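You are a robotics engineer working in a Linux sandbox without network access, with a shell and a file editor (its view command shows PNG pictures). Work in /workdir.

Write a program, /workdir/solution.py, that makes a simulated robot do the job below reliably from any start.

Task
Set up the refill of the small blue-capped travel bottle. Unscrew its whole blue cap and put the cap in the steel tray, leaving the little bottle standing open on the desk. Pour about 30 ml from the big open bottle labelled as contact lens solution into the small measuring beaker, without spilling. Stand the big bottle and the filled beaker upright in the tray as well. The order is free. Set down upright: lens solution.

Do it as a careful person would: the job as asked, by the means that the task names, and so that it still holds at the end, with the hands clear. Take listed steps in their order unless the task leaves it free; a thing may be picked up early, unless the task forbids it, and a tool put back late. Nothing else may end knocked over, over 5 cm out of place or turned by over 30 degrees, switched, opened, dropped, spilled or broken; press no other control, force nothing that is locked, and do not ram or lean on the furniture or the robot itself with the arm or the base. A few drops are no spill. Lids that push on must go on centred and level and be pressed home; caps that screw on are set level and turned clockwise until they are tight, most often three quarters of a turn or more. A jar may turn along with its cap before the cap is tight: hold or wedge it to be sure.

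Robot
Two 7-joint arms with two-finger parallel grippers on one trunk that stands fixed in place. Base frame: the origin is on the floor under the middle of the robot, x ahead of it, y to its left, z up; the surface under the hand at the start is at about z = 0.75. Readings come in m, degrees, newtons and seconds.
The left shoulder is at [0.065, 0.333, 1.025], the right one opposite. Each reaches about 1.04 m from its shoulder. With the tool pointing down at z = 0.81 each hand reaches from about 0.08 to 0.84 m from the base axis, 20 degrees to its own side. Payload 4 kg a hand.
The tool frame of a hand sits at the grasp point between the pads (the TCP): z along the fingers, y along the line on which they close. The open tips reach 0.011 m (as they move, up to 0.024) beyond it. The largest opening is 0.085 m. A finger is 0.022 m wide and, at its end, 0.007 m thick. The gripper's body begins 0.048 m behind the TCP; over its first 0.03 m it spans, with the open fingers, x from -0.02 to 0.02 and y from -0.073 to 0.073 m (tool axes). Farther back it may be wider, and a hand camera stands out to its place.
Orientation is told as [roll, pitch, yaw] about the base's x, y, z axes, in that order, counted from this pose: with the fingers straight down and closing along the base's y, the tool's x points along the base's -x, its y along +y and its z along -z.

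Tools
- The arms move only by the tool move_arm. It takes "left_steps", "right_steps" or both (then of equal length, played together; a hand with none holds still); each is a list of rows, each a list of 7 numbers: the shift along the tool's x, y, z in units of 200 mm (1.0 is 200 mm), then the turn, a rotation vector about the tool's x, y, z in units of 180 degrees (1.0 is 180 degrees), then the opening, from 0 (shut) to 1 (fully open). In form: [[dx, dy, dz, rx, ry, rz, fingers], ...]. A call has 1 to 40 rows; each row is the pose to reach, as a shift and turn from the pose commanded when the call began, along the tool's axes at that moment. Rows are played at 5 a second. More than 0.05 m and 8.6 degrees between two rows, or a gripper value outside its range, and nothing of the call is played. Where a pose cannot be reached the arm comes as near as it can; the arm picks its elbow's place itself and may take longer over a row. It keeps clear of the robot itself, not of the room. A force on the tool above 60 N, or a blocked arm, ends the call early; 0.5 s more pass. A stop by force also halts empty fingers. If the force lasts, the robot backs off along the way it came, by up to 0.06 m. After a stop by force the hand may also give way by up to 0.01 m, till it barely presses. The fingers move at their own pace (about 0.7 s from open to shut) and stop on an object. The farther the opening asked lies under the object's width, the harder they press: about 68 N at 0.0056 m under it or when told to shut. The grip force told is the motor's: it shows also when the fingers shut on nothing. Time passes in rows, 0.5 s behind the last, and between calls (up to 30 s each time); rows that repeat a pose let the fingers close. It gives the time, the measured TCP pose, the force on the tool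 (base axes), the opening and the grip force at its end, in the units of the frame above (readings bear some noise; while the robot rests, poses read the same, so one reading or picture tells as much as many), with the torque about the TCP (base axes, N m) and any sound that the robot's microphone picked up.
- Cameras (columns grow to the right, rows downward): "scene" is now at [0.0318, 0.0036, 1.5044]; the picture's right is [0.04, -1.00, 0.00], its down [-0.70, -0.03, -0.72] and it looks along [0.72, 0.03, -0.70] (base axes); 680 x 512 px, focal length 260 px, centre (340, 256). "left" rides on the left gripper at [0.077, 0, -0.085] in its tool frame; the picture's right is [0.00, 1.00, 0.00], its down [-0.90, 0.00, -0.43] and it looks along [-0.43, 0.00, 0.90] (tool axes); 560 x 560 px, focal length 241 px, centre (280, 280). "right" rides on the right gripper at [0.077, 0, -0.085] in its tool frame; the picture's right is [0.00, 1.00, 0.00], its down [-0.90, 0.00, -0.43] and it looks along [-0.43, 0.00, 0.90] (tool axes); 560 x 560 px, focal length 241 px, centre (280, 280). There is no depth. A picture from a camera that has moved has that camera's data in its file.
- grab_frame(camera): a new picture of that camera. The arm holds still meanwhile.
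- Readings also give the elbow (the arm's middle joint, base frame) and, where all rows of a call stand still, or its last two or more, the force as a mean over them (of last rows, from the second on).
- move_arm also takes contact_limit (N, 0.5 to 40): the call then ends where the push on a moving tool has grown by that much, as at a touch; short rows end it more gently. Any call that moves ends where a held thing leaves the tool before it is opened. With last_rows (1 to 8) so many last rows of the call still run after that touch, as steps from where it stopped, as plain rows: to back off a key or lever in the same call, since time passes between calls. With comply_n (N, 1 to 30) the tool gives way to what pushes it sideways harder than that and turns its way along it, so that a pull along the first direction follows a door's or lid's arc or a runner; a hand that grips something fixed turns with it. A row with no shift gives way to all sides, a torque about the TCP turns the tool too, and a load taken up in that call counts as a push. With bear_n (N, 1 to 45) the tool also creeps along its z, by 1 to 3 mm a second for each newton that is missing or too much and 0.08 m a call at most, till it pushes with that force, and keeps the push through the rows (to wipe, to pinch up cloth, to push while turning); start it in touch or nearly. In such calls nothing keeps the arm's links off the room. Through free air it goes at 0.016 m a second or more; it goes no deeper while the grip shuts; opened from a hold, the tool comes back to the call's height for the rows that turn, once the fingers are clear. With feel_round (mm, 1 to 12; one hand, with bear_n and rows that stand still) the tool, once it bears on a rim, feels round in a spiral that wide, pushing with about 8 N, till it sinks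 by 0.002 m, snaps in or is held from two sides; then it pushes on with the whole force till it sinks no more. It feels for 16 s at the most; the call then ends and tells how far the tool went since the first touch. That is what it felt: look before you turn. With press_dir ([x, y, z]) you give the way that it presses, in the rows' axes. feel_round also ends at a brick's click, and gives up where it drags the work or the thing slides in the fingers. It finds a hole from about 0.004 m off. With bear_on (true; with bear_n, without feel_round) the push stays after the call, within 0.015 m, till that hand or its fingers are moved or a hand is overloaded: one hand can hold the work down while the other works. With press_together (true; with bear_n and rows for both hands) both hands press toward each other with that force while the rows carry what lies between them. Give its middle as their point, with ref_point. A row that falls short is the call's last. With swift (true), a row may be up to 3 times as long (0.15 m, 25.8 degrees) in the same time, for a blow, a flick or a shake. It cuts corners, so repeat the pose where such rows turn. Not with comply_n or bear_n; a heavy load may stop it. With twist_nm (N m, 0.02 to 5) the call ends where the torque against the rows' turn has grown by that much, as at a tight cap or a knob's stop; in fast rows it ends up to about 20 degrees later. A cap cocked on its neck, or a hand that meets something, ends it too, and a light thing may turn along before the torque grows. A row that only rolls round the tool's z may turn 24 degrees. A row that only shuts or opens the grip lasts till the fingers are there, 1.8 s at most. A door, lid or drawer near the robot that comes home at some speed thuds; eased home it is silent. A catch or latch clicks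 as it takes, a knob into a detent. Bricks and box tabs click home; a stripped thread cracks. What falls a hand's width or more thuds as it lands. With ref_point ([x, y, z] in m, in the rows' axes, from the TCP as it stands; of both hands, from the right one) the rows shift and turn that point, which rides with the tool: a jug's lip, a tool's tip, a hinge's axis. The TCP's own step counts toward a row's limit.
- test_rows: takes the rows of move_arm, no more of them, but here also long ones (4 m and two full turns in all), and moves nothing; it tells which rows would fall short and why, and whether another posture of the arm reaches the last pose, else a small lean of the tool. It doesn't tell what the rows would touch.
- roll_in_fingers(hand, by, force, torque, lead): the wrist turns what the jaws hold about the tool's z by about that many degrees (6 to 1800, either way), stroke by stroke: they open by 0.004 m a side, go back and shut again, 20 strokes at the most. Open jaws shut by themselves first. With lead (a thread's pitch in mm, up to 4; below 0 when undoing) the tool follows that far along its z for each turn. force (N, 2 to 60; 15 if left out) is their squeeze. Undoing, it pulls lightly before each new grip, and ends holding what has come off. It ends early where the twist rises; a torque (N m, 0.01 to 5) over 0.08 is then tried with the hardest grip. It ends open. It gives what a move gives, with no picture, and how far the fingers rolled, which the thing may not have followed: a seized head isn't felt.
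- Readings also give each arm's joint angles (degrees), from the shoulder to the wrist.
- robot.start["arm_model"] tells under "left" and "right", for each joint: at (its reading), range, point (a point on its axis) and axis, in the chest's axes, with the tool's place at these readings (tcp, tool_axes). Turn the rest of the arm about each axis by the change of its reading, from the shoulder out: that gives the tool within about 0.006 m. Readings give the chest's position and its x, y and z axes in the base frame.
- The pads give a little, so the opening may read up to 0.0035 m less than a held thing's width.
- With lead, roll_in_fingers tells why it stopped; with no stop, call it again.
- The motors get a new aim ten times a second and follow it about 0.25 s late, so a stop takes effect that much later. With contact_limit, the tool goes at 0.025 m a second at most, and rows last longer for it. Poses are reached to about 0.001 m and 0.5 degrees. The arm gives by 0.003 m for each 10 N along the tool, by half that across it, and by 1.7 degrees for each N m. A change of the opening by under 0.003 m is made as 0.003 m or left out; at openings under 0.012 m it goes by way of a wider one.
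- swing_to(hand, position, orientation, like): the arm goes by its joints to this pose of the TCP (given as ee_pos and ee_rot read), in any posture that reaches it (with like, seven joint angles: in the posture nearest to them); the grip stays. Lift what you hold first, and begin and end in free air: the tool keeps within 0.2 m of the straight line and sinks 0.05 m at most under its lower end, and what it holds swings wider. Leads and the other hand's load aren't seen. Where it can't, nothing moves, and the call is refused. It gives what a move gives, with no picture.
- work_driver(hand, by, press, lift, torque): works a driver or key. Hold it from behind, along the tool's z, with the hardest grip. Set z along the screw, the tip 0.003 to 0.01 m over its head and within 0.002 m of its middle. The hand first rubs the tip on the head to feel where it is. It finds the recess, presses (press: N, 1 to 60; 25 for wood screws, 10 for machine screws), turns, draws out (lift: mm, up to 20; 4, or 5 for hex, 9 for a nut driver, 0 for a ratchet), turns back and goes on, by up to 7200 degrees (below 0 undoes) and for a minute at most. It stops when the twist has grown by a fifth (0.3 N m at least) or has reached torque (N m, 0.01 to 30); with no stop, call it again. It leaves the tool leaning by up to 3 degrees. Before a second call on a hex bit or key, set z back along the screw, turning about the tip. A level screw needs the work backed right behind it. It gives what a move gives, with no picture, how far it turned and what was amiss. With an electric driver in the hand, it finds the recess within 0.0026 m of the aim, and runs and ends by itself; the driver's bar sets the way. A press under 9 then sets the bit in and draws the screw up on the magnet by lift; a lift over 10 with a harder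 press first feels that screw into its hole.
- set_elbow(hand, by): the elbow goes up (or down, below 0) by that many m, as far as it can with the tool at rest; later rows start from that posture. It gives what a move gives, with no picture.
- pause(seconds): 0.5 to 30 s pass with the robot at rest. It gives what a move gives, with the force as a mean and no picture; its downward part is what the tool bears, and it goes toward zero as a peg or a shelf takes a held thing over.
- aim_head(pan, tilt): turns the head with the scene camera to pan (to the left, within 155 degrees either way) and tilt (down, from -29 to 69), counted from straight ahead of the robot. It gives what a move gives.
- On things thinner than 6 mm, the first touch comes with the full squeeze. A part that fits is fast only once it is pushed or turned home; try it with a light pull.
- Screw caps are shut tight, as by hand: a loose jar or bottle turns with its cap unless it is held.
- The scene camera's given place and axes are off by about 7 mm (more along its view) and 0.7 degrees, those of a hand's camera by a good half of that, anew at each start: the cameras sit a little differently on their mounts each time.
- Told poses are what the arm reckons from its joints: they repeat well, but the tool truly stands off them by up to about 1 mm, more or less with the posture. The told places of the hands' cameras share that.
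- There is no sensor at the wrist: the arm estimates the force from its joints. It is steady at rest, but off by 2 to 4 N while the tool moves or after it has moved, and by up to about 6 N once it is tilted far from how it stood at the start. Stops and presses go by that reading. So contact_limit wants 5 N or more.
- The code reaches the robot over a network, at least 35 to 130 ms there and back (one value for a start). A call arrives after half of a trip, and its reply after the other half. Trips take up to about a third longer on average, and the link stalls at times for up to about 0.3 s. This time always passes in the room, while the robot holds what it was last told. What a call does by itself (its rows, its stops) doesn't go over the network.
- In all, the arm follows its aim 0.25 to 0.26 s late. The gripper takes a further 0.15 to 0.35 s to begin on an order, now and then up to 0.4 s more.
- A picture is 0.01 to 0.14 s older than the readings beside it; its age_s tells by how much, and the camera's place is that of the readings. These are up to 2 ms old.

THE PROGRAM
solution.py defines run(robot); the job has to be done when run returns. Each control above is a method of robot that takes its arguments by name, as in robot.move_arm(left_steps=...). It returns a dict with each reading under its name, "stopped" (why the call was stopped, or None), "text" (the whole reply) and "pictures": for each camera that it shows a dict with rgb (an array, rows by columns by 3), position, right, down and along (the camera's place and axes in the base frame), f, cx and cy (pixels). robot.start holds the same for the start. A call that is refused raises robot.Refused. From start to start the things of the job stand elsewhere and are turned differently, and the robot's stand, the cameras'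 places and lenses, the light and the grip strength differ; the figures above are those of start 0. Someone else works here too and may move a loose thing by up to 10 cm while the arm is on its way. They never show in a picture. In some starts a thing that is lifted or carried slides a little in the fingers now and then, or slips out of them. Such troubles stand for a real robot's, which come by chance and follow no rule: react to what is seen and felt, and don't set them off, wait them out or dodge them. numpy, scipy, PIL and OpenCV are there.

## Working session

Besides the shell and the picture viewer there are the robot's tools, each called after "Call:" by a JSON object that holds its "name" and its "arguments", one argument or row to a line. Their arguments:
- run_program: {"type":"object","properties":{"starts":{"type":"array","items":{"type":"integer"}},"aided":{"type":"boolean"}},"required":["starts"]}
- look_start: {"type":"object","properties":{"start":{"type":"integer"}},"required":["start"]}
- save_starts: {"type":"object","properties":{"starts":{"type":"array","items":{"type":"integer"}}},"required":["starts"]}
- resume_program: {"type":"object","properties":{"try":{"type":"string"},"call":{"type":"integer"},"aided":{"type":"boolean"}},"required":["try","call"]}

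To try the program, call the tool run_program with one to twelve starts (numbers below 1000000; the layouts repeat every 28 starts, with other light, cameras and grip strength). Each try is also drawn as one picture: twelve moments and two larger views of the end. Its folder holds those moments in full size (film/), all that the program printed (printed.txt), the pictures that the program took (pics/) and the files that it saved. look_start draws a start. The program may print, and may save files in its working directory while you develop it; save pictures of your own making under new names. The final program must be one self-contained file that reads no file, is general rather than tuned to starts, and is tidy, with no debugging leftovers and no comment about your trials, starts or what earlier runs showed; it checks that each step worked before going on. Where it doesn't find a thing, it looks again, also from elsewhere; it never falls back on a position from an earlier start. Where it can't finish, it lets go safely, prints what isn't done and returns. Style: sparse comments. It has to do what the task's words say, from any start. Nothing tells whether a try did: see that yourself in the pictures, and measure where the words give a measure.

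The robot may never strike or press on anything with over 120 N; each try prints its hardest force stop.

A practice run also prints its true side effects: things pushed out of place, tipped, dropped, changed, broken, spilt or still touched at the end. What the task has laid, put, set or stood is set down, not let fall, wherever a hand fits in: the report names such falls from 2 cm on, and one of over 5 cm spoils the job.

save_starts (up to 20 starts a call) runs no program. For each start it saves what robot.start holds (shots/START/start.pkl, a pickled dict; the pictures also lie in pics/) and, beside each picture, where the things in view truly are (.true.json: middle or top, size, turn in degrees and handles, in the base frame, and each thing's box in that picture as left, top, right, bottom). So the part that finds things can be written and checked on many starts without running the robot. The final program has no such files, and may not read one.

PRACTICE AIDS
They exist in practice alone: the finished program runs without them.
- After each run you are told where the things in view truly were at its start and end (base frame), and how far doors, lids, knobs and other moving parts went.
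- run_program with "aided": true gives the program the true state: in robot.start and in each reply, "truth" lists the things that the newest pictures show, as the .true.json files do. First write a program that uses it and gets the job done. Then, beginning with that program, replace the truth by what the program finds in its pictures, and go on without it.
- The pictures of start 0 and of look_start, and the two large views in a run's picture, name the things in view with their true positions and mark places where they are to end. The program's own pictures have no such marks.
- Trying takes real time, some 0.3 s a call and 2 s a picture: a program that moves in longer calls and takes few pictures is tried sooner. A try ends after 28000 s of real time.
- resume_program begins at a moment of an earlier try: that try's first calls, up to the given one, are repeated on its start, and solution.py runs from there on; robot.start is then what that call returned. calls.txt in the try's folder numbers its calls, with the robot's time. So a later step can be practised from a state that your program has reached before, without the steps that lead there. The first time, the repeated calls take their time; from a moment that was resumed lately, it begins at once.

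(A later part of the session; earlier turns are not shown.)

```bash
cd /workdir; cat src/b_see.py
```

```text
PALE, COLOUR = ((0.0, 0.3, 0.7),), ((0.6, 0.0, 0.0), (0.0, 0.6, 0.0), (0.0, 0.0, 0.6))


def section(z, a, b, n, power=2.0):
    """Points round a level superellipse."""
    c, s = a * np.cos(np.arange(n) * 2 * np.pi / n), b * np.sin(np.arange(n) * 2 * np.pi / n)
    scale = (np.abs(c / a) ** power + np.abs(s / b) ** power) ** (-1 / power)
    return np.column_stack([c * scale, s * scale, np.full(n, z)])


def loop(points):
    """A short wire through each point of a closed line."""
    tangents = np.roll(points, -1, 0) - np.roll(points, 1, 0)
    return np.stack([points - tangents * 0.05, points + tangents * 0.05], 1)


def line(start, end, n):
    points = np.linspace(start, end, n + 1, axis=-2)
    return np.stack([points[..., :-1, :], points[..., 1:, :]], -2)


def pad_wires(half):
    one = np.concatenate([line((0.0095, half + 0.0005, 0.0093), (0.0095, half + 0.005, 0.0093), 4),
                          line((0.007, half, 0.0103), (-0.006, half, 0.0103), 6),
                          line((-0.0105, half, 0.005), (-0.0105, half, -0.022), 10),
                          line((0.0105, half + 0.0067, 0.006), (0.0105, half + 0.0067, -0.001), 3)])
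    return np.concatenate([one, one * [1, -1, 1]])


def climb(score, start, steps, reach=2, rounds=3):
    """The best place near start and its score: a grid of so many steps each way, then finer ones."""
    best = np.array(start, float)
    for k in range(rounds):
        spans = [np.arange(-n, n + 1) * step / 2 ** k if step else [0.0]
                 for step, n in zip(steps, np.broadcast_to(1 if k else reach, len(steps)))]
        tried = best + np.array(list(itertools.product(*spans)))
        values = np.concatenate([score(tried[at:at + 4000]) for at in range(0, len(tried), 4000)])
        best = tried[values.argmax()]
    return best, float(values.max())


class View:
    """A picture, its camera, and maps of its edges, bright lines and tints. What balls hide is blanked."""

    def __init__(self, picture, position, balls=()):
        self.rgb, self.position, self.maps = picture["rgb"].astype(np.float32), position, {}
        self.axes = np.column_stack([picture["right"], picture["down"], picture["along"]])
        self.f, self.centre = picture["f"], np.float32([picture["cx"], picture["cy"]]) - 0.5
        self.free = self.past(balls)

    def past(self, balls):
        """One where the camera looks past all the balls, else nought."""
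        height, width = self.rgb.shape[:2]
        pixels = np.dstack(np.meshgrid(np.arange(1.5, width, 4), np.arange(1.5, height, 4)))
        rays = np.dstack([(pixels - self.centre) / self.f, np.ones(pixels.shape[:2])]) @ self.axes.T
        rays /= np.linalg.norm(rays, axis=2, keepdims=True)
        free = np.ones(rays.shape[:2], np.float32)
        for *centre, radius in balls:
            away = centre - self.position
            if away @ away > 1.5 * radius ** 2:
                free[rays @ away > np.sqrt(away @ away - radius ** 2)] = 0
        return cv2.resize(free, (width, height))

    def pixels(self, local):
        return self.centre + np.float32(self.f) * local[..., :2] / np.maximum(local[..., 2:], np.float32(0.01))

    def sample(self, image, points):
        """Values of a map at a table of points in the base frame."""
        return cv2.remap(image, self.pixels(np.float32((points - self.position) @ self.axes)), None, cv2.INTER_LINEAR)

    def map(self, make, *arguments):
        if (make, arguments) not in self.maps:
            self.maps[make, arguments] = make(self, *arguments)
        return self.maps[make, arguments]

    def edges(self, blur, mixes):
        """How strongly and which way the picture steps at each pixel, as a doubled angle."""
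        tensor = 0
        for mix in mixes:
            grey = cv2.GaussianBlur(self.rgb @ np.float32(mix), (0, 0), 0.6)
            gx, gy = cv2.Scharr(grey, -1, 1, 0) / 32, cv2.Scharr(grey, -1, 0, 1) / 32
            tensor = tensor + np.dstack([gx * gx - gy * gy, 2 * gx * gy, gx * gx + gy * gy])
        tensor = cv2.GaussianBlur(tensor, (0, 0), blur)
        contrast = (tensor[..., 2] + cv2.GaussianBlur(tensor[..., 2], (0, 0), 2 * blur + 1)) / 2 + 6
        return tensor * np.float32([1, 1, 0]) * (self.free / contrast)[..., None]

    def ridges(self, blur):
        """Like edges, for thin bright lines."""
        grey = cv2.GaussianBlur(self.rgb @ np.float32(PALE[0]), (0, 0), blur)
        xx, yy, xy = (cv2.Sobel(grey, -1, *order) * (-blur ** 2 / 4) for order in ((2, 0), (0, 2), (1, 1)))
        contrast = np.sqrt(cv2.GaussianBlur(xx * xx + yy * yy + 2 * xy * xy, (0, 0), 3 * blur)) + 3
        return np.dstack([(xx - yy) / 2, xy, (xx + yy) / 2]) * (self.free / contrast)[..., None]

    def tint(self):
        """Blue against red: low on wood, about nought on glass and steel, high on the cap."""
        red, green, blue = np.moveaxis(np.log(cv2.GaussianBlur(self.rgb, (0, 0), 0.7) + 4), -1, 0)
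        return 0.6 * blue + 0.4 * green - red

    def spots(self):
        """One on small things that are not wood, else nought; wide glare doesn't count."""
        tint = self.map(View.tint)
        ground = cv2.morphologyEx(cv2.medianBlur(tint, 5), cv2.MORPH_OPEN, np.ones((27, 27), np.uint8))
        return np.float32((tint > -0.55) & (tint > cv2.blur(ground, (9, 9)) + 0.2))


class Sight:
    """Compares a view with a model at many poses; each method gives one mean for each pose."""

    def __init__(self, view, feet, axes, blur):
        self.view, self.blur = view, blur
        self.turns = np.float32(np.swapaxes(axes, -1, -2) @ view.axes)
        self.shifts = np.float32((feet - view.position) @ view.axes)[:, None]
        self.eye = -(self.turns @ np.swapaxes(self.shifts, 1, 2))[..., 0]

    def pixels(self, points):
        return self.view.pixels(np.float32(points) @ self.turns + self.shifts)

    def along(self, image, wires):
        first, last = self.pixels(wires[..., 0, :]), self.pixels(wires[..., 1, :])
        dx, dy = np.moveaxis(last - first, -1, 0)
        a, b, c = np.moveaxis(cv2.remap(image, (first + last) / 2, None, cv2.INTER_LINEAR), -1, 0)
        return (c + (a * (dy * dy - dx * dx) - 2 * b * dx * dy) / (dx * dx + dy * dy + 1e-9)).mean(-1)

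    def edge(self, wires, mixes=PALE):
        return self.along(self.view.map(View.edges, self.blur, mixes), wires)

    def ridge(self, wires, thickness=0.0):
        width = thickness * self.view.f / np.linalg.norm(self.eye[len(self.eye) // 2] - wires.mean((0, 1)))
        return self.along(self.view.map(View.ridges, round(2 * max(self.blur + 0.2, 0.45 * width)) / 2), wires)

    def tint(self, points, low, high):
        """The share of the points that lie on a tint above the ramp from low to high."""
        pixels = self.pixels(points)
        tint, free = (cv2.remap(image, pixels, None, cv2.INTER_LINEAR) for image in (self.view.map(View.tint), self.view.free))
        return (np.clip((tint - low) / (high - low), 0, 1) * free + (1 - free) / 2).mean(-1)

    def sides(self, lower, upper, n):
        """The two lines that bound, from here, the wall between two sections."""
        across = (self.eye[:, :1] * upper[:, 1] - self.eye[:, 1:2] * upper[:, 0]) / \
            ((self.eye[:, :2] ** 2).sum(1, keepdims=True) - self.eye[:, :2] @ upper[:, :2].T + 1e-9)
        return np.concatenate([line(lower[k], upper[k], n) for k in (across.argmin(1), across.argmax(1))], 1)

    def half(self, points, side):
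        """The near (1) or far (-1) half of a section."""
        middle = (self.eye[:, :2] @ points[:, :2].T * side).argmax(1)
        return loop(points)[(middle[:, None] + np.arange(-len(points) // 4, len(points) // 4 + 1)) % len(points)]

    def halo(self, z, radius, n=10):
        """Points on a circle round the axis that faces the camera."""
        toward = self.eye - UP * z
        across = np.cross(toward, UP) + 1e-6
        basis = np.stack([across, np.cross(toward, across)], 1)
        return section(0, radius, radius, n)[:, :2] @ (basis / np.linalg.norm(basis, axis=2, keepdims=True)) + UP * z


def flask(z, n=32):
    return section(z, 0.0407, 0.0215, n, 3.6)


def circle(z, radius, n=24):
    return section(z, radius, radius, n)


def neck_match(s):
    rings = ((0.5, flask(0.17), 0.0018), (0.3, circle(0.192, 0.0141), 0.0022), (0.2, circle(0.185, 0.0128), 0.0018))
    return sum(weight * s.ridge(loop(ring), thickness) for weight, ring, thickness in rings)


def bottle_match(s):
    return 0.6 * neck_match(s) + 0.3 * s.edge(s.sides(flask(0.01), flask(0.16), 7)) + 0.1 * s.edge(s.half(flask(0.003, 16), 1))


def rim_match(s):
    return s.ridge(loop(circle(0.0623, 0.0245, 32)))


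def beaker_match(s):
    outline = s.edge(s.sides(circle(0.004, 0.021), circle(0.056, 0.0247), 4)) + s.edge(loop(circle(0.001, 0.0203, 16)))
    return 0.5 * rim_match(s) + 0.25 * outline + 0.3 * (s.tint(s.halo(0.031, 0.012, 6), -0.7, -0.3) - 1)


def blue_match(s, bottom):
    lower, upper = circle(bottom, 0.0115), circle(bottom + 0.0255, 0.0115)
    outline = np.concatenate([s.sides(lower, upper, 5), s.half(lower, 1), s.half(upper, -1)], 1)
    inside, outside = s.halo(bottom + 0.013, 0.006, 6), s.halo(bottom + 0.013, 0.024)
    return 0.5 * s.edge(outline, COLOUR) + 0.6 * (s.tint(inside, -0.05, 0.45) - s.tint(outside, -0.05, 0.45))


def vial_match(s):
    body = s.edge(s.sides(circle(0.004, 0.0137), circle(0.056, 0.0137), 7))
    return 0.7 * body + 0.3 * s.edge(s.half(circle(0.001, 0.0135), 1))


def tray_match(s):
    inside, rim, outside = (section(0.017, 0.135 + more, 0.085 + more, 48, 14.0) for more in (-0.008, 0, 0.01))
    return 0.6 * s.edge(loop(rim), COLOUR) + 0.6 * (s.tint(inside, -0.7, -0.1) - s.tint(outside, -0.7, -0.1))


MATCHES = {"bottle": bottle_match, "beaker": beaker_match, "travel": lambda s: blue_match(s, 0.064), "vial": vial_match,
           "cap": lambda s: blue_match(s, 0.0)}
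HELD_MATCHES = {"bottle": neck_match, "beaker": beaker_match, "travel": MATCHES["travel"]}


def scores(view, match, poses, blur):
    """Scores for poses (x, y, z, yaw)."""
    return match(Sight(view, poses[:, :3], Rotation.from_rotvec(np.radians(poses[:, 3:]) * UP).as_matrix(), blur))


def settle(view, match, pose, height, shifts, spins, reach):
    """Fits a model to a close view, by steps of these shifts and of these turns about its top.

    Returns how far the top went, the model's axes and the score.
    """
    foot, axes = pose
    shifts, spins = np.array(shifts), np.radians(np.reshape(spins, (-1, 3)))

    def place(amounts):
        turned = Rotation.from_rotvec(amounts[:, len(shifts):] @ spins).as_matrix() @ axes
        return foot + amounts[:, :len(shifts)] @ shifts + (axes[:, 2] - turned[:, :, 2]) * height, turned

    best, steps = np.zeros(len(reach)), np.ones(len(reach))
    best, _ = climb(lambda amounts: match(Sight(view, *place(amounts), 1.6)), best, steps, reach, 1)
    best, score = climb(lambda amounts: match(Sight(view, *place(amounts), 0.8)), best, steps / 2, 2, 3)
    return best[:len(shifts)] @ shifts, place(best[None])[1][0], score


def wood_at(views, points):
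    """Where any of the views shows bare wood."""
    return np.any([(view.sample(view.map(View.tint), points) < -0.55) & (view.sample(view.free, points) > 0.9)
                   for view in views], 0)


def search(views, match, grid, yaws, wanted, play):
    """Finds the wanted cell on which the views agree best, each with some play; gives each one's pose and score."""
    step = grid[1, 0, 0] - grid[0, 0, 0]
    disc = cv2.getStructuringElement(cv2.MORPH_ELLIPSE, (2 * round(play / step) + 1,) * 2)
    cells = cv2.dilate(np.uint8(wanted), disc) > 0
    if not cells.any():
        return np.zeros((len(views), 4)), np.zeros(len(views))
    maps = np.full((len(yaws), len(views), *cells.shape), -1, np.float32)
    for (i, yaw), (j, view) in itertools.product(enumerate(yaws), enumerate(views)):
        poses = np.column_stack([grid[cells], np.full(cells.sum(), yaw)])
        maps[i, j][cells] = np.concatenate([scores(view, match, part, 0.8)
                                            for part in np.array_split(poses, len(poses) // 4000 + 1)])
    agreed = np.array([np.mean([cv2.dilate(one, disc) for one in by_view], 0) for by_view in maps])
    i, row, column = np.unravel_index(np.where(wanted, agreed, -9).argmax(), agreed.shape)
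    close = np.linalg.norm(grid - grid[row, column], axis=2) <= play + step
    steps = (step / 2, step / 2, 0, np.ptp(yaws) / len(yaws) / 3)
    found = [climb(lambda poses: scores(view, match, poses, 0.6), (*grid[close][one[close].argmax()], yaws[i]), steps)
             for view, one in zip(views, maps[i])]
    return [np.array(part) for part in zip(*found)]


def blend(poses, weights):
    """The weighted mean of poses (x, y, z, yaw) whose yaws lie close."""
    return np.average(poses, 0, np.clip(weights, 0.01, None) ** 2)


CAMERAS = ("left", "right", "scene")
# For each thing: the height of a part that is not wood coloured, and the least scores from afar and from close by.
LOOKS = {"bottle": (0.02, 0.52, 0.5), "beaker": (0.03, 0.57, 0.5), "travel": (0.077, 0.75, 0.7),
         "vial": (0.03, 0.66, 0.68), "cap": (0.013, 0.58, 0.42)}


class Scene:
    """What the cameras have shown of the desk."""

    def __init__(self, robot, hands):
        self.robot, self.hands = robot, {hand.name: hand for hand in hands}
        self.mounts, self.head_shift = dict.fromkeys(self.hands, HAND_CAMERA), None
        self.kinds, self.things, self.seen, self.tray = ["bottle", "beaker", "travel"], {}, set(), None
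        x, y = np.meshgrid(np.arange(0.28, 1.22, 0.004), np.arange(-0.72, 0.68, 0.004), indexing="ij")
        self.grid, self.desk = np.dstack([x, y, np.full(x.shape, DESK)]), (x < 1.05) & (y > -0.5)
        self.walls = self.relief = Relief(self.grid, np.where(self.desk, (x > 0.4) * 0.215, np.inf))

    def view(self, camera, masked=True):
        picture = self.robot.grab_frame(camera=camera)["pictures"][camera]
        if camera in self.hands:
            p, R = self.hands[camera].pose
            position = p + R @ self.mounts[camera]
        else:
            position = np.array(picture["position"]) + (0 if self.head_shift is None else self.head_shift)
        return View(picture, position, [ball for hand in self.hands.values() for ball in hand.balls()] * masked)

    def calibrate(self, hand):
        """Finds where a hand's camera truly sits from the look of the open fingers."""
        view, (p, R), pads = self.view(hand.name, masked=False), hand.pose, pad_wires(hand.gap / 2)
        shift = np.zeros(3)
        for blur, step, reach, rounds in ((1.5, 0.002, 8, 1), (0.6, 0.0006, 3, 4)):
            shift, _ = climb(lambda shifts: Sight(view, p - shifts @ R.T, R, blur).edge(pads, COLOUR),
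                             shift, [step] * 3, reach, rounds)
        self.mounts[hand.name] = self.mounts[hand.name] + shift

    def over_tray(self, points, margin=0.0):
        middle, yaw = self.tray
        along, across = (np.abs((points[..., :2] - middle) @ heading(yaw + angle)[:2]) for angle in (0, 90))
        return (along < 0.135 + margin) & (across < 0.085 + margin)

    def floor_at(self, points):
        return np.where(self.over_tray(points), TRAY_FLOOR, DESK)

    def around(self, place, radius):
        return np.linalg.norm(self.grid[..., :2] - place[:2], axis=2) < radius

    def find_tray(self, views):
        """The first time, the head's view (the last one) is also shifted to agree with those of the hands."""
        bare = cv2.erode(np.uint8(~wood_at(views, self.grid)), np.ones((21, 21), np.uint8)) > 0
        wanted = bare & self.desk & self.around(vec(0.55, 0.0), 0.4) & (self.grid[..., 0] > 0.37)
        poses, marks = search(views, tray_match, self.grid, np.arange(0, 180, 7.5), wanted, 0.02)
        note("tray", len(marks), poses, marks)
        if marks.mean() < 0.55:
            return None
        pose = blend(poses, marks * [1, 1, self.head_shift is not None])
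        if self.head_shift is None:
            self.head_shift = (pose - poses[-1])[:3]
            views[-1].position = views[-1].position + self.head_shift
        return pose[:2], pose[3] % 180

    def tray_has_moved(self):
        view, (middle, yaw) = self.view("scene"), self.tray
        (_, here), (pose, best) = (climb(lambda poses: scores(view, tray_match, poses, 1.0), (*middle, DESK, yaw),
                                         (0.006, 0.006, 0, 6), reach) for reach in (1, (20, 20, 0, 3)))
        note("  tray check", here, best)
        if best > here + 0.15:
            self.tray = pose[:2], pose[3] % 180
        return best > here + 0.15

    def find(self, kind, views, reach=None):
        """Looks for a thing within reach of where it was, or else widely; notes where it stands."""
        height, least, _ = LOOKS[kind]
        grid, known = np.dstack([self.grid[..., :2], self.floor_at(self.grid)]), self.things.get(kind)
        if reach:
            wanted = self.around(known.foot, reach)
        else:
            wanted = self.desk & (cv2.dilate(np.uint8(~wood_at(views, grid + UP * height)), None) > 0)
            for other in self.kinds[:self.kinds.index(kind)]:
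                if other in self.seen:
                    wanted &= ~self.around(self.things[other].foot, 0.033)
            if kind == "vial":
                wanted &= self.around(known.foot, 0.25)
        poses, marks = search(views, MATCHES[kind], grid, np.arange(0, 180, 20.0) if kind == "bottle" else [0.0], wanted, 0.01)
        second, best = np.sort(marks)[-2:]
        note("find", kind, reach, blend(poses, marks), marks, (best + second) / 2)
        if (best + second) / 2 < least and not (reach and best > least + 0.05):
            return False
        pose = blend(poses, marks)
        if not known or np.linalg.norm(pose[:3] - known.foot) > 0.005 or abs(wrap(pose[3] - known.yaw, 180)) > 10:
            self.things[kind] = Thing(kind, pose[:3], pose[3])
        return True

    def survey(self, views, again=False):
        """Finds the tray and the things of the job, or again only what is missing."""
        if not (again and self.tray):
            self.tray, self.seen = self.find_tray(views), set()
        for kind in self.missing() if self.tray else []:
            if kind in self.things and self.find(kind, views, 0.008) or self.find(kind, views):
                self.seen.add(kind)

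    def missing(self):
        return [kind for kind in self.kinds if kind not in self.seen]

    def map_room(self, views):
        """The wood ends at the walls; what two views show on it, and none denies, lies about."""
        wood, x, y = wood_at(views, self.grid), self.grid[:, 0, 0], self.grid[0, :, 1]
        back = x[wood[:, np.abs(y) < 0.35].mean(1) > 0.3].max(initial=0.9)
        right = y[wood[(x > 0.6) & (x < back - 0.05)].mean(0) > 0.3].min(initial=-0.4)
        self.desk = (x[:, None] < back - 0.02) & (y > right)
        balls = [ball + [0, 0, 0, 0.008] for kind in self.seen for ball in self.things[kind].balls()]
        seen = [view.free * view.past(balls) for view in views]
        heights, column = np.zeros(wood.shape), ~self.over_tray(self.grid, 0.02) & (x[:, None] > self.tray[0][0] - 0.06)
        for height in np.arange(0.012, 0.1, 0.01):
            points = self.grid + UP * height
            sees = np.array([view.sample(mask, points) > 0.9 for view, mask in zip(views, seen)])
            shows = np.array([cv2.dilate(view.sample(view.map(View.spots), points), None) > 0.5 for view in views])
            column &= (sees.sum(0) >= 2) & (shows | ~sees).all(0)
            heights[column] = height
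        self.walls, self.relief = (Relief(self.grid, np.where(self.desk, h, np.inf)) for h in (0.0, heights))
        self.heights = heights  # note(

    def look(self, kind, camera):
        """Whether a thing still stands about where it was, by a close view or else by the other cameras."""
        thing = self.things[kind]
        spins = [UP * 4] * (kind == "bottle")
        shift, axes, score = settle(self.view(camera), MATCHES[kind], (thing.foot, turn(UP, thing.yaw)), 0.0,
                                    np.eye(3)[:2] * 0.002, spins, [8, 8] + [3] * len(spins))
        note("  look", kind, shift, score)
        if score < LOOKS[kind][2]:
            return self.find(kind, [self.view(other) for other in CAMERAS if other != camera], 0.008)
        self.things[kind] = Thing(kind, thing.foot + shift, bearing(axes[:, 0]))
        return True

    def see_hold(self, hand, view):
        """Notes how far off its place a held thing sits; False if that can't be seen."""
        hold, (p, R) = hand.hold, hand.pose
        if hold.thing.kind not in HELD_MATCHES:
            return False
        axes, closing = R @ hold.axes, R[:, 1]
        shifts = np.array([axes[:, 2], np.cross(closing, axes[:, 2]), closing / 2]) * 0.002
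        fits = []
        for offset, reach in ((hold.offset, [2, 2, 1, 1]), (hold.axes[:, 2] * -0.02, [13, 3, 0, 3])):
            shift, _, score = settle(view, HELD_MATCHES[hold.thing.kind], (p + R @ (hold.foot + offset), axes),
                                     hold.thing.height, shifts, [closing * 3], reach)
            fits.append((score - 0.1 * len(fits), offset + shift @ R))
        score, offset = max(fits, key=lambda fit: fit[0])
        note("  hold", hold.thing.kind, offset * 1000, fits[0][0], fits[1][0])
        if score > 0.38:
            hold.offset = offset
        return score > 0.38

    def centre_cap(self, camera, foot, axes):
        """The foot of the held travel bottle, as the camera over its cap sees it."""
        shift, _, score = settle(self.view(camera, masked=False), MATCHES["travel"], (foot, axes), 0.0,
                                 axes.T[:2] * 0.002, [], [4, 4])
        note("  cap seen", shift @ axes * 1000, score)
        if score < 0.45:
            raise Trouble("the cap is not under the hand")
        return foot + shift

    def gauge(self, view):
        """The millilitres in the beaker, from the highest level edge on its far wall. Notes where it stands."""
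        beaker = self.things["beaker"]
        shift, _, score = settle(view, rim_match, (beaker.foot, np.eye(3)), 0.0, np.eye(3) * 0.0015, [], [7, 7, 2])
        if score < 0.55:
            raise Trouble("the beaker is not under the bottle")
        foot = beaker.foot + shift
        beaker.foot = vec(*foot[:2], beaker.foot[2])
        heights = np.arange(-0.004, 0.046, 0.0004)
        angles = np.radians(bearing(foot - view.position) + np.linspace(-50, 50, 41))
        radii = 0.0194 + 0.065 * heights[:, None]
        wall = foot + np.dstack([radii * np.cos(angles), radii * np.sin(angles), heights[:, None] + 0 * angles])
        wall = np.log(view.sample(cv2.GaussianBlur(view.rgb, (0, 0), 0.6), wall) + 10)
        steps = np.percentile(np.linalg.norm(ndimage.gaussian_filter(wall, (2, 2, 0), (1, 0, 0)), axis=2), 40, axis=1)
        edges = (steps > 0.015) & (steps == ndimage.maximum_filter1d(steps, 9))
        depth = heights[edges].max(initial=0.002) - 0.002
        note("  gauge", shift * 1000, score, heights[edges] * 1000, steps[edges] * 5)
        return float(np.pi * (0.02 + 0.0325 * depth) ** 2 * depth * 1e6)
```

```bash
cd /workdir; cat src/c_plan.py
```

```text
# How each thing is gripped: height of the grip, how far short of its axis, opening on the way in, width.
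GRIPS = {
    "neck": (0.206, 0.0, 0.06, 0.027),
    "body": (0.145, 0.008, FULL_GAP, 0.043),
    "beaker": (0.049, 0.002, 0.076, 0.049),
    "travel": (0.036, 0.008, 0.06, 0.028),
    "cap": (0.026, 0.0, 0.05, 0.025),
}
LIFT = 0.046
CAP_GRIP, STROKE, PITCH = 0.087, 60, 0.003
MOUTH, MOUTH_RADIUS = 0.212, 0.011


def grip_pose(grip, foot, az, dip):
    height, short = GRIPS[grip][:2]
    return foot + UP * height - heading(az) * short, aim(az, dip)


def carried(pose, foot, goal, spin):
    """The tool pose after the thing that it holds has gone from foot to goal and turned by spin."""
    return goal + spin @ (pose[0] - foot), spin @ pose[1]


def unscrewing_poses(foot, axes):
    top = foot - axes[:, 2] * CAP_GRIP
    first, last = axes @ turn(UP, STROKE / 2), axes @ turn(UP, -STROKE / 2)
    return [raised(backed((top, first), 0.1)), backed((top, first), 0.1), (top, first), (top, last), backed((top, last), 0.06)]


class Planner:
    def __init__(self, robot):
        self.robot, self.readings = robot, dict(robot.start)
        self.left, self.right = (Hand(robot, self.readings, name) for name in ("left", "right"))
        self.scene = Scene(robot, (self.left, self.right))
        self.things = self.scene.things

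    def other(self, hand):
        return self.right if hand is self.left else self.left

    def room(self, hand, without=(), other=None):
        cylinders = [c for kind, thing in self.things.items() if kind not in without for c in thing.cylinders()]
        return Room(self.scene.relief, cylinders, self.other(hand).balls() if other is None else other)

    def tray_spot(self, ahead, left):
        middle, yaw = self.scene.tray
        return vec(*middle, TRAY_FLOOR) + heading(yaw - 90) * ahead + heading(yaw) * left

    def in_tray(self, kind):
        return kind in self.scene.seen and all(self.scene.over_tray(vec(x, y), -0.008 - radius)
                                               for x, y, radius, _ in self.things[kind].cylinders())

    def approach(self, grip, kind, az, dip):
        grasp = grip_pose(grip, self.things[kind].foot, az, dip)
        return [raised(backed(grasp, 0.12)), backed(grasp, 0.12), backed(grasp, 0.06), grasp]

    def approach_legs(self, hand, grip, kind):
        opening = GRIPS[grip][2]
        return [(self.room(hand), opening, False)] * 2 + [(self.room(hand, [kind]), opening, False)] * 2

    def transfer(self, hand, grip, kind, options):
        """The best way to put a thing elsewhere, of options (az, dip, goal, turn, cost)."""
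        thing, routes = self.things[kind], []
        for az, dip, goal, spin, cost in options:
            inward = self.approach(grip, kind, az, dip)
            grasp = inward[-1]
            down = carried(grasp, thing.foot, goal, turn(UP, spin))
            load = in_tool(thing.balls(), grasp)
            for lift in (LIFT, 0.08, 0.11):
                poses = inward + [backed(grasp, up=lift), backed(down, up=lift - goal[2] + thing.foot[2]), down,
                                  backed(down, 0.07), raised(backed(down, 0.07))]
                routes.append(Route(poses, cost + (lift - LIFT) * 30, load, grip=grip, kind=kind, az=az, dip=dip,
                                    goal=goal, spin=spin))
        opening, width = GRIPS[grip][2:]
        room = self.room(hand, [kind])
        legs = self.approach_legs(hand, grip, kind) + [(room, width, True)] * 3 + [(room, opening, False)] * 2
        return hand.choose(routes, legs, self.room(hand))

    def bottle_is_staged(self):
        return self.in_tray("bottle") and abs(wrap(self.things["bottle"].yaw - 90, 180)) < 20

    def plan_bottle(self):
        """By the neck into the tray, with its narrow side to the left hand if that can be done in one go."""
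        bottle, plans = self.things["bottle"], []
        for hand in (self.right, self.left):
            radial, options = bearing(bottle.foot - hand.chain.shoulder), []
            for az in radial + np.arange(-60, 61, 15):
                for dip in (15, 28, 42, 58, 75, 90):
                    cost = abs(az - radial) / 80 + (90 - dip) / 120
                    goal = self.tray_spot(0.025, -0.062)
                    for off, half in itertools.product((0, -12, 12), (-180, 0, 180)):
                        spin = wrap(self.scene.tray[1] + off - bottle.yaw, 180) + half
                        if abs(spin) < 150:
                            options.append((az, dip, goal, spin, cost + abs(off) / 20 + abs(spin) / 150))
                    if not self.in_tray("bottle"):
                        for left, spin in itertools.product((-0.062, 0.0, 0.062), range(-90, 91, 30)):
                            options.append((az, dip, self.tray_spot(0, left), spin, cost + 3.5 + left * 8 + abs(spin) / 150))
            plans.append(self.transfer(hand, "neck", "bottle", options))
        return min(filter(None, plans), key=lambda route: route.cost, default=None)

    def plan_beaker(self):
        beaker, plans = self.things["beaker"], []
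        for hand in (self.left, self.right):
            radial = bearing(beaker.foot - hand.chain.shoulder)
            options = [(az, dip, self.tray_spot(-0.02, 0.075), spin, abs(az - radial) / 80 + abs(dip - 55) / 60 + abs(spin) / 150)
                       for az in radial + np.arange(-60, 61, 12) for dip in (22, 32, 43, 55, 70, 85)
                       for spin in range(-90, 91, 30)]
            plans.append(self.transfer(hand, "beaker", "beaker", options))
        return min(filter(None, plans), key=lambda route: route.cost, default=None)

    def plan_cap(self):
        """The left hand brings the travel bottle to where the right hand can turn its cap."""
        travel = self.things["travel"]
        stations = []
        for ahead, left, up, az, lean in itertools.product((0.0, 0.08, 0.16), (-0.04, 0.04, 0.1, 0.18),
                                                           (0.008, 0.042, 0.09), (-80, -55, -30), (0, 20, 35)):
            if up < 0.02 and (ahead or lean or left > 0.05):
                continue
            foot, spin = self.tray_spot(ahead, left) + UP * up, turn(heading(az + 90), lean)
            stations.append(Route(unscrewing_poses(foot, spin @ aim(az, 90)), ahead * 5 + up * 15 + lean / 20, foot=foot, az=az, lean=lean, spin=spin))
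        room = self.room(self.right, ["travel"], other=[])
        stations = self.right.rank(stations, [(room, 0.045, False)] * 5)
        best = {}
        for station in stations:
            best.setdefault((tuple(station.foot), station.az, station.lean), station)
        radial, routes = bearing(travel.foot - self.left.chain.shoulder), []
        for az, dip in itertools.product(radial + np.arange(-48, 49, 12), (19, 24)):
            inward = self.approach("travel", "travel", az, dip)
            grasp = inward[-1]
            for station, lift in itertools.product(best.values(), (LIFT, 0.08)):
                level = carried(grasp, travel.foot, station.foot, turn(UP, station.az - az))
                there = carried(grasp, travel.foot, station.foot, station.spin @ turn(UP, station.az - az))
                poses = inward + [backed(grasp, up=lift), raised(level, grasp[0][2] + lift), there]
                routes.append(Route(poses, station.cost + abs(az - radial) / 80 + abs(dip - 21) / 8 + (lift - LIFT) * 30,
                                    in_tool(travel.balls(), grasp), grip="travel", kind="travel", az=az, dip=dip,
                                    station=station))
        legs = self.approach_legs(self.left, "travel", "travel") + [(self.room(self.left, ["travel"]), 0.028, True)] * 3
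        return self.left.choose(routes, legs, self.room(self.left)) if routes else None

    def pouring_pose(self, grasp, toward, spin, tilt):
        """The tool pose that holds the bottle, turned by spin and tilted, with its lip just over the beaker."""
        bottle, beaker = self.things["bottle"], self.things["beaker"]
        axes = turn(heading(toward + 90), tilt) @ turn(UP, spin)
        lip = axes @ UP * MOUTH + turn(heading(toward + 90), tilt) @ heading(toward) * MOUTH_RADIUS
        lowest = 0.045 * np.sin(np.radians(tilt)) - DESK
        height = max(beaker.foot[2] + 0.062 + 0.016, lip[2] + lowest + 2 * DESK + 0.04)
        foot = vec(*beaker.foot[:2], height) - heading(toward) * 0.008 - lip
        return carried(grasp, bottle.foot, foot, axes)

    def plan_pour(self):
        if not (self.bottle_is_staged() and self.in_tray("beaker")):
            return None
        bottle, beaker, routes = self.things["bottle"], self.things["beaker"], []
        for az in (wrap(bottle.yaw + 90, 180) - 90, wrap(bottle.yaw + 90, 180) + 90):
            for dip in (6, 14, 22):
                inward = self.approach("body", "bottle", az, dip)
                grasp = inward[-1]
                for toward, sideways in itertools.product(range(-180, 180, 12), (-70, -58, -45, 45, 58, 70)):
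                    spin = wrap(toward + sideways - az)
                    if abs(spin) > 60:
                        continue
                    beside = beaker.foot - heading(toward) * 0.13
                    upright = carried(grasp, bottle.foot, beside, turn(UP, spin))
                    for lift in (0.04, 0.085):
                        poses = inward + [backed(grasp, up=lift), backed(upright, up=lift)]
                        poses += [self.pouring_pose(grasp, toward, spin, tilt) for tilt in (45, 65, 80, 92, 112)]
                        routes.append(Route(poses, abs(abs(sideways) - 58) / 20 + abs(spin) / 90 + abs(dip - 12) / 12 + (lift - 0.04) * 30,
                                            in_tool(bottle.balls(), grasp), grip="body", kind="bottle", az=az, dip=dip,
                                            toward=toward, spin=spin, sideways=sideways))
        legs = self.approach_legs(self.left, "body", "bottle") + [(self.room(self.left, ["bottle"]), 0.043, True)] * 4
        legs += [(self.room(self.left, ["bottle", "beaker"]), 0.043, True)] * 3
        return self.left.choose(routes, legs, self.room(self.left))

    def cap_spots(self):
        """Places in the tray that leave room for the big bottle and the beaker, each with a cost."""
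        return [(self.tray_spot(ahead, left), cost) for ahead, left, cost in (
            (-0.043, -0.05, 0.0), (-0.043, -0.09, 0.1), (-0.043, -0.01, 0.3), (0.043, 0.05, 0.2), (0.043, 0.09, 0.2),
            (0.0, 0.015, 1.0), (0.04, -0.09, 4.0), (-0.04, 0.09, 4.0))]

    def plan_loose_cap(self):
        plans = []
        for hand in (self.left, self.right):
            options = [(az, dip, goal, spin, cost + (90 - dip) / 20 + abs(spin) / 150)
                       for az in range(-90, 91, 30) for dip in (55, 70, 90) for goal, cost in self.cap_spots()
                       for spin in (-60, 0, 60)]
            plans.append(self.transfer(hand, "cap", "cap", options))
        return min(filter(None, plans), key=lambda route: route.cost, default=None)

    def plan_homecoming(self, kind, home):
        radial = bearing(self.things[kind].foot - self.left.chain.shoulder)
        options = [(az, dip, home, spin, abs(az - radial) / 80 + abs(spin) / 150)
                   for az in radial + np.arange(-60, 61, 12) for dip in (22, 32, 45) for spin in range(-60, 61, 20)]
        return self.transfer(self.left, "travel", kind, options)

    def plan_cap_down(self):
        """From where the right hand holds the cap to a free spot of the tray, or for want of one to the desk."""
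        now, routes = self.right.pose, []
        spots = self.cap_spots() + [(self.tray_spot(ahead, left) - UP * (TRAY_FLOOR - DESK), 15.0)
                                    for ahead, left in ((0.0, -0.19), (0.14, -0.1))]
        leans = [(0, 0), (12, 90), (12, 135), (22, 90), (22, 135)]
        for (goal, cost), az, (lean, about), lift in itertools.product(spots, range(-180, 180, 20), leans, (0.0, 0.1, 0.17)):
            down = goal + UP * 0.022, turn(heading(about), -lean) @ aim(az, 90)
            height = now[0][2] + lift
            poses = [now, raised(now, height), raised(down, height), down, raised(down)]
            routes.append(Route(poses, cost + lean / 8 + lift * 10, self.right.hold.balls, goal=goal))
        room = self.room(self.right, ["cap"])
        return self.right.choose(routes, [(room, 0.025, True)] * 4 + [(room, 0.04, False)])
```

```bash
cd /workdir; cat src/d_job.py; cat dev/hooks.py dev/side.py dev/data.py dev/replay.py
```

```text
AMOUNT, READING_TILT, STEEPEST_TILT = 30.0, 78.0, 112.0
LOOKOUTS = ((0.5, 0.17, -30, 42), (0.7, 0.22, -20, 50))


class Job(Planner):
    def __init__(self, robot):
        super().__init__(robot)
        self.home, self.cap_is_laid, self.poured, self.tries = None, False, 0.0, collections.Counter()

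    def rest(self, *hands):
        for hand in hands or (self.right, self.left):
            hand.reach(REST, self.room(hand))
            if hand.opening < FULL_GAP - 0.002:
                hand.fingers(FULL_GAP)

    def survey(self):
        """Looks over the desk from rest, and from nearer by while something is missing."""
        self.rest()
        views = [self.scene.view(camera) for camera in CAMERAS]
        self.scene.survey(views)
        for x, y, az, dip in LOOKOUTS:
            if self.scene.missing():
                nearer = []
                for hand, side in ((self.left, 1), (self.right, -1)):
                    resting = hand.pose
                    hand.move([(vec(x, side * y, 1.08), aim(side * az, dip))])
                    nearer.append(self.scene.view(hand.name))
                    hand.move([resting])
                self.scene.survey(nearer + [self.scene.view("scene")], again=True)
        if not self.scene.tray:
            raise Trouble("the tray is not to be seen")
        self.scene.map_room(views)

    def take(self, route):
        """Goes in with two close looks on the way, and grips; returns the pose of the grip."""
        hand, kind = route.hand, route.kind
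        opening, width = GRIPS[route.grip][2:]
        planned, grasp = self.things[kind].foot, route.poses[3]
        hand.fingers(opening)
        hand.swing(route.joints[0])
        for back in (0.12, 0.06):
            hand.go([backed(grasp, back)])
            if not self.scene.look(kind, hand.name) or np.linalg.norm(self.things[kind].foot - planned) > 0.015:
                raise Trouble(f"the {kind} is not where it was")
            grasp = grip_pose(route.grip, self.things[kind].foot, route.az, route.dip)
        hand.go([backed(grasp, 0.05), grasp], stride=0.005, contact_limit=8)
        hand.fingers(width - 0.007 if kind == "beaker" else 0.0)
        note("grip", route.grip, hand.gap, self.readings[hand.name + "_finger_force"], self.readings[hand.name + "_wrist_force"])
        if abs(hand.gap - width) > 0.005:
            raise Trouble(f"the {kind} is not between the fingers")
        thing = self.things[kind]
        hand.hold = Hold(Thing(kind, thing.foot, route.az if route.grip == "body" else thing.yaw), grasp, opening)
        self.scene.see_hold(hand, self.scene.view(hand.name, masked=False))
        hand.hold.first_offset = hand.hold.offset
        return grasp

    def check_hold(self, hand, view):
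        seen = self.scene.see_hold(hand, view)
        if np.linalg.norm(hand.hold.offset - hand.hold.first_offset) > 0.008:
            raise Trouble(f"the {hand.hold.thing.kind} has slid in the fingers")
        return seen

    def carry(self, hand, poses):
        """Goes through the poses, with a look at the held thing every so often."""
        for goal in poses:
            for pose in between(hand.hold.trail[-1], goal, 0.12, 50):
                hand.go([pose], stride=0.015, twist=3.5)
                hand.hold.trail.append(pose)
                self.check_hold(hand, self.scene.view(hand.name, masked=False))

    def set_down(self, hand, pose):
        """Lowers the held thing till it touches, and opens the fingers."""
        for _ in range(3):
            if not hand.move([backed(pose, up=0.008)], stride=0.005, contact_limit=8):
                hand.move([backed(pose, up=-0.01)], stride=0.002, contact_limit=8)
            note("down", (self.readings["stopped"] or "")[:70], hand.pose[0] - pose[0], self.readings[hand.name + "_wrist_force"], hand.gap)
            if hand.pose[0][2] < pose[0][2] + 0.018 or hand.gap < 0.012:
                break
        held = hand.gap > 0.012
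        hand.fingers(hand.hold.opening)
        hand.hold = None
        return held

    def put_back(self, hand):
        """Takes the held thing back by the way it came, allowing for what it slides."""
        hold = hand.hold
        while len(hold.trail) > 1:
            if hand.misses(hold.corrected(hold.trail[-1])) > 0.006:
                hand.go([hold.corrected(hold.trail[-1])], stride=0.015, twist=3.5)
                self.scene.see_hold(hand, self.scene.view(hand.name, masked=False))
            hold.trail.pop()
        self.set_down(hand, hold.corrected(hold.trail[0]))

    def withdraw(self, hand):
        hand.move([backed(hand.pose, 0.07)], stride=0.02)
        hand.move([raised(hand.pose)])

    def put(self, route):
        hand, kind = route.hand, route.kind
        grasp = self.take(route)
        self.carry(hand, [raised(grasp, route.poses[4][0][2])])
        if self.scene.tray_has_moved():
            raise Trouble("the tray is not where it was")
        self.carry(hand, route.poses[5:6])
        if self.scene.tray_has_moved():
            raise Trouble("the tray is not where it was")
        held = self.set_down(hand, route.poses[6])
        self.things[kind] = Thing(kind, route.goal, self.things[kind].yaw + route.spin)
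        self.cap_is_laid |= held and kind == "cap"
        hand.go(route.poses[7:8], stride=0.02)
        self.scene.look(kind, hand.name)
        hand.go(route.poses[8:])

    def cap_is_loose(self, pose):
        """Pulls lightly: a cap that is still on its thread draws the other hand along."""
        before, pulled = self.left.pose[0], backed(pose, 0.005)
        self.right.trace(pose, [backed(pose, 0.0025), pulled, pulled])
        loose = (before - self.left.pose[0]) @ pose[1][:, 2] < 0.0012
        note("  pull", (before - self.left.pose[0]) @ pose[1][:, 2] * 1000, self.right.gap)
        if not loose:
            self.right.trace(pulled, [pose])
        return loose

    def unscrew(self, foot, axes):
        """The right hand turns the cap off stroke by stroke, and ends holding it."""
        right, balls = self.right, self.left.balls()
        room = self.room(right, ["travel"], balls[np.linalg.norm(balls[:, :3] - self.left.pose[0], axis=1) > 0.14])
        route = right.choose([Route(unscrewing_poses(foot, axes))], [(room, 0.04, False)] * 5, self.room(right))
        if not route:
            raise Trouble("the right hand cannot get at the cap")
        right.fingers(0.045)
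        right.swing(route.joints[0])
        right.go(route.poses[1:2])
        self.check_hold(self.left, self.scene.view("left", masked=False))
        foot = foot + self.left.pose[1] @ self.left.hold.offset
        first, last = unscrewing_poses(self.scene.centre_cap("right", foot, axes * [-1, 1, -1]), axes)[2:4]
        right.go([first], stride=0.005, contact_limit=8)
        rise = PITCH * STROKE / 360
        for stroke in range(1, 16):
            right.fingers(0.0)
            if abs(right.gap - 0.024) > 0.005:
                raise Trouble("the cap is not between the fingers")
            right.trace(first, between(first, backed(last, rise), 1.0, 8.0))
            note("stroke", right.gap, (right.pose[0] - first[0]) * 1000, self.readings["right_wrist_force"], self.readings["right_moment"], self.left.pose[0])
            if stroke > 5 and self.cap_is_loose(last):
                stopped = right.move([backed(last, 0.06)], stride=0.003, contact_limit=7)
                note("off?", stopped, right.gap)
                if not stopped or right.gap < 0.012:
                    return
            right.fingers(0.035)
            right.go([backed(first, rise * min(stroke, 9))], twist=8)
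        raise Trouble("the cap does not come off")

    def lay_cap(self):
        right = self.right
        self.scene.tray_has_moved()
        down = self.plan_cap_down()
        if not down:
            raise Trouble("there is no room to lay the cap")
        note("cap down", down.cost, down.clear)
        right.hold.trail = [down.poses[3], down.poses[2]]
        right.go(down.poses[1:3] + [backed(down.poses[3], up=0.03)], stride=0.02)
        right.hold.trail.pop()
        self.cap_is_laid = self.set_down(right, down.poses[3])
        self.things["cap"] = Thing("cap", down.goal)
        right.go([backed(down.poses[3], up=0.06)], stride=0.015)
        self.scene.look("cap", "right")
        right.go(down.poses[4:])

    def uncap(self, route):
        left, right, station = self.left, self.right, route.station
        grasp = self.take(route)
        if self.home is None:
            self.home = self.things["travel"].foot
        self.carry(left, [raised(grasp, route.poses[4][0][2])] + route.poses[5:])
        foot = left.pose[0] + left.pose[1] @ left.hold.foot
        self.unscrew(foot, station.spin @ aim(station.az, 90))
        self.scene.kinds[-1:] = ["vial", "cap"]
        self.things["vial"] = left.hold.thing = Thing("vial", self.things.pop("travel").foot)
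        right.hold = Hold(Thing("cap", right.pose[0] - UP * 0.022), right.pose, 0.04)
        if right.gap < 0.012:
            raise Trouble("the cap has slipped out of the fingers")
        self.lay_cap()
        self.rest(right)
        self.put_back(left)
        left.go([backed(grasp, 0.06)], stride=0.015)
        self.scene.look("vial", "left")
        left.go([backed(grasp, 0.12), raised(backed(grasp, 0.12))])

    def read_beaker(self):
        view = self.scene.view("left", masked=False)
        self.poured = self.scene.gauge(view)
        if not self.check_hold(self.left, view):
            raise Trouble("the mouth of the bottle is not to be seen")

    def meter(self, at):
        """Tips the bottle over and back, a little farther each time, and reads the beaker in between."""
        left, tilt, gain = self.left, READING_TILT + 3, 0.0
        self.read_beaker()
        while self.poured < AMOUNT - 1.5:
            # A dose grows with the square of the tilt beyond the brim, and the brim recedes as the bottle empties.
            wanted = min(10.0, 0.9 * (AMOUNT - self.poured))
            tilt += min(1.7, gain / 16 + np.sqrt(wanted / 1.7) - np.sqrt(gain / 1.7))
            if tilt > STEEPEST_TILT:
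                raise Trouble("no more comes out of the bottle")
            start = left.hold.corrected(at(READING_TILT))
            if left.misses(start) > 0.002:
                left.go([start], stride=0.005)
            eased = (1 - np.cos(np.linspace(0, np.pi, 6 + int((tilt - READING_TILT) / 3))[1:])) / 2
            shares = [*eased, *[1.0] * 6, *(1 - eased), 0.0, 0.0]
            left.trace(start, [left.hold.corrected(at(READING_TILT + (tilt - READING_TILT) * t)) for t in shares])
            before = self.poured
            self.read_beaker()
            gain = max(self.poured - before, 0.0)
            note("DOSE %.2f -> %.1f" % (tilt, self.poured))

    def pour(self, route):
        grasp = self.take(route)

        def at(tilt):
            return self.pouring_pose(grasp, route.toward, route.spin, tilt)

        self.carry(self.left, [raised(grasp, route.poses[4][0][2]), route.poses[5], at(45), at(65), at(READING_TILT)])
        self.meter(at)
        self.put_back(self.left)
        self.left.go([backed(grasp, 0.12), raised(backed(grasp, 0.12))], stride=0.02)

    def steps_left(self):
        """(what, the things it needs, plan, do) for all that is not done yet, in the order preferred."""
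        steps, filled = [], self.poured > AMOUNT - 3
        if "travel" in self.scene.kinds:
            steps.append(("unscrew the cap", ["travel"], self.plan_cap, self.uncap))
        else:
            if not (self.cap_is_laid and self.in_tray("cap")):
                steps.append(("put the cap in the tray", ["cap"], self.plan_loose_cap, self.put))
            if "vial" not in self.scene.seen or np.linalg.norm(self.things["vial"].foot - self.home) > 0.03:
                steps.append(("stand the little bottle on its spot", ["vial"], lambda: self.plan_homecoming("vial", self.home), self.put))
        if not (self.in_tray("bottle") if filled else self.bottle_is_staged()):
            steps.append(("stand the big bottle in the tray", ["bottle"], self.plan_bottle, self.put))
        if not self.in_tray("beaker"):
            steps.append(("stand the beaker in the tray", ["beaker"], self.plan_beaker, self.put))
        if not filled:
            steps.append(("pour 30 ml", ["bottle", "beaker"], self.plan_pour, self.pour))
        return steps

    def next_step(self):
        """The first step that has plenty of room, else the one that has the most."""
        found = []
        for what, needs, plan, do in self.steps_left():
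            if not self.scene.seen.issuperset(needs) or self.tries[what] >= 5 or found and do == self.pour:
                continue
            route = plan()
            if route:
                route.cost += 1.5 * max(self.tries[what] - 1, 0)
                found.append((route, what, do))
                note("  plan", what, route.hand.name, "c%.1f cl%.3f az%.0f dip%.0f lift%.3f" % (route.cost, route.clear, route.az, route.dip, route.poses[4][0][2] - route.poses[3][0][2]))
                if route.cost < 3.2:
                    break
        if not found and self.scene.relief is not self.scene.walls:
            self.scene.relief = self.scene.walls
            return self.next_step()
        return min(found, key=lambda step: step[0].cost, default=None)

    def let_go(self):
        """Sets down what is held, by the way it came, and takes both hands clear."""
        for hand in (self.right, self.left):
            try:
                if hand.hold and hand.gap > 0.012:
                    self.put_back(hand)
            except Trouble as trouble:
                print("Trouble:", trouble)
                if hand.gap > 0.012:
                    self.set_down(hand, (vec(*hand.pose[0][:2], hand.hold.trail[0][0][2]), hand.pose[1]))
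            if hand.hold:
                (p, R), thing = hand.pose, hand.hold.thing
                self.things[thing.kind] = Thing(thing.kind, (*(p + R @ hand.hold.foot)[:2], DESK), bearing(R @ hand.hold.axes[:, 0]))
                hand.hold = None
            if hand.pose[0][2] < TRAVEL_HEIGHT - 0.02:
                hand.fingers(max(hand.opening, hand.gap + 0.025))
                self.withdraw(hand)
            self.rest(hand)

    def work(self):
        self.rest()
        self.readings.update(self.robot.aim_head(pan=0, tilt=47))
        for hand in (self.left, self.right):
            self.scene.calibrate(hand)
        self.survey()
        for route, what, do in iter(self.next_step, None):
            self.tries[what] += 1
            note("DO", do.__name__, route.kind)
            try:
                do(route)
            except (Trouble, self.robot.Refused) as trouble:
                print("Trouble:", trouble)
                note("TROUBLE", trouble)
                self.let_go()
            self.survey()


def run(robot):
    job = Job(robot)
    try:
        job.work()
    except (Trouble, robot.Refused) as trouble:
        print("Stopped:", trouble)
    for what, *_ in job.steps_left():
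        print("Not done:", what)
    print(f"The beaker holds {job.poured:.0f} ml.")


import pickle
np.set_printoptions(precision=3, suppress=True, linewidth=200)
LOG, DEV = open('log.txt', 'w'), {'n': 0, 'truth': {}, 'job': None, 'tag': ''}
def note(*a): print(*[round(x, 3) if isinstance(x, float) else x for x in a], file=LOG, flush=True)
_job_init, _view = Job.__init__, Scene.view
def _init(s, robot):
    _job_init(s, robot); DEV['job'] = s
    grab = robot.grab_frame
    class Spy:
        def __getattr__(self, k): return getattr(robot, k)
        def grab_frame(self, camera):
            import sys
            rep = grab(camera=camera); p = dict(rep['pictures'][camera])
            DEV['truth'].update({t['name']: t for t in rep.get('truth') or [] if 'centre' in t})
            p['png'] = cv2.imencode('.png', p.pop('rgb')[..., ::-1])[1]
            names = [sys._getframe(k).f_code.co_name for k in range(2, 5)]
            tag = ' '.join(n for n in names if n[0] != '<')
            holds = {h.name: dict(kind=h.hold.thing.kind, foot=h.hold.foot, axes=h.hold.axes, offset=h.hold.offset) for h in (s.left, s.right) if h.hold}
            pickle.dump(dict(p, cam=camera, tag=tag, truth=dict(DEV['truth']), holds=holds, tray=s.scene.tray, mounts=s.scene.mounts, head=s.scene.head_shift,
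                             state={k: v for k, v in s.readings.items() if k not in ('pictures', 'arm_model', 'truth', 'text')},
                             things={k: (t.foot, t.yaw) for k, t in s.things.items()}), open('d%03d.pkl' % DEV['n'], 'wb'))
            LOG.write('[%d %s %.0fs] ' % (DEV['n'], camera[0], s.readings['time_s'])); DEV['n'] += 1
            return rep
    s.scene.robot = Spy()
Job.__init__ = _init

_run = run
def run(robot):
    _run(robot)
    job = DEV['job']; left = job.left
    if 'beaker' not in job.things: return
    foot, routes = job.things['beaker'].foot, []
    for az in (-120, -100, -80, -60):
        for roll in (-90, 90):
            for dip in (8, 14):
                R = aim(az, dip) @ turn(UP, roll); pose = foot + UP * 0.045 - heading(az) * 0.085, R
                routes.append(Route([raised(pose), pose], dip / 10))
    left.fingers(0.02)
    r = left.choose(routes, [(job.room(left), 0.02, False)] * 2, job.room(left))
    if r:
        left.swing(r.joints[0]); left.move(r.poses[1:], stride=0.02); job.scene.view('left'); left.move(r.poses[:1])
import pickle,glob,cv2,numpy as np,sys,os
def load(f):
    d=pickle.load(open(f,'rb')); d['rgb']=cv2.imdecode(d['png'],1)[...,::-1].copy(); d['file']=f; return d
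def frames(run,tag='',cam=None):
    out=[]
    for f in sorted(glob.glob(f'/workdir/runs/{run}/d[0-9]*.pkl')):
        d=pickle.load(open(f,'rb'))
        if d['tag'].startswith(tag) and cam in (None,d['cam']): d['rgb']=cv2.imdecode(d['png'],1)[...,::-1].copy(); d['file']=f; out.append(d)
    return out
def proj(p,X):
    D=np.asarray(X)-p['position']; w=D@p['along']
    return np.stack([p['cx']+p['f']*(D@p['right'])/w, p['cy']+p['f']*(D@p['down'])/w],-1)
def sheet(ims,cols,out,labels=None):
    h=max(i.shape[0] for i in ims);w=max(i.shape[1] for i in ims); rows=(len(ims)+cols-1)//cols
    M=np.zeros((rows*h,cols*w,3),np.uint8)
    for k,i in enumerate(ims):
        i=np.ascontiguousarray(i[...,::-1]) if i.ndim==3 else cv2.cvtColor(i,cv2.COLOR_GRAY2BGR)
        if labels: cv2.putText(i,str(labels[k]),(3,12),0,0.42,(0,255,255),1)
        M[k//cols*h:k//cols*h+i.shape[0],k%cols*w:k%cols*w+i.shape[1]]=i
    cv2.imwrite(out,M)
def crop(d,X,half,size):
    "square crop round the point X, half in metres"
    u,v=proj(d,X); r=half*d['f']/((np.asarray(X)-d['position'])@d['along']); k=size/(2*r)
    M=np.array([[k,0,size/2-k*(u-.5)-.5],[0,k,size/2-k*(v-.5)-.5]])
    return cv2.warpAffine(d['rgb'],M,(size,size),flags=cv2.INTER_CUBIC)
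if __name__=='__main__':
    fr=frames(sys.argv[1],sys.argv[2]); sc=float(sys.argv[4]) if len(sys.argv)>4 else 1
    if len(sys.argv)>5: fr=eval('fr['+sys.argv[5]+']')
    sheet([cv2.resize(d['rgb'],None,fx=sc,fy=sc,interpolation=cv2.INTER_AREA) for d in fr],int(sys.argv[3]),'/workdir/v/a.png',[d['file'][-8:-4]+' '+d['tag'] for d in fr])
def runs(pat): return [os.path.basename(p) for p in sorted(glob.glob('/workdir/runs/'+pat))]
import sys,time; sys.path.insert(0,'/workdir/dev')
for f in ('a_core','b_see','c_plan','d_job'): exec(compile(open(f'/workdir/src/{f}.py').read(),f,'exec'))
from data import *
cv2.setNumThreads(1); np.set_printoptions(precision=2,suppress=True,linewidth=200)
LOGS=[]
def note(*a): LOGS.append(a)
START=pickle.load(open('/workdir/shots/0/start.pkl','rb'))
NAME={'bottle':'lens solution bottle','beaker':'measuring beaker','travel':'blue-capped travel bottle','vial':'blue-capped travel bottle','cap':'bottle cap','tray':'steel tray'}
def true(d,k):
    t=d['truth'][NAME[k]]; return vec(*t['centre'][:2],t['foot_top_z'][0],t['yaw'])
class Fake:
    class Refused(Exception): pass
    def __init__(s): s.start=START; s.pics={}
    def grab_frame(s,camera): return {'pictures':{camera:s.pics[camera]}}
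def show(job,fr):
    job.readings.update(fr[-1]['state']); job.robot.pics.update({d['cam']:d for d in fr})
def opened(run):
    job=Job(Fake()); fr=frames(run,'survey')[:3]; show(job,fr)
    for h in(job.left,job.right): job.scene.calibrate(h)
    return job
```

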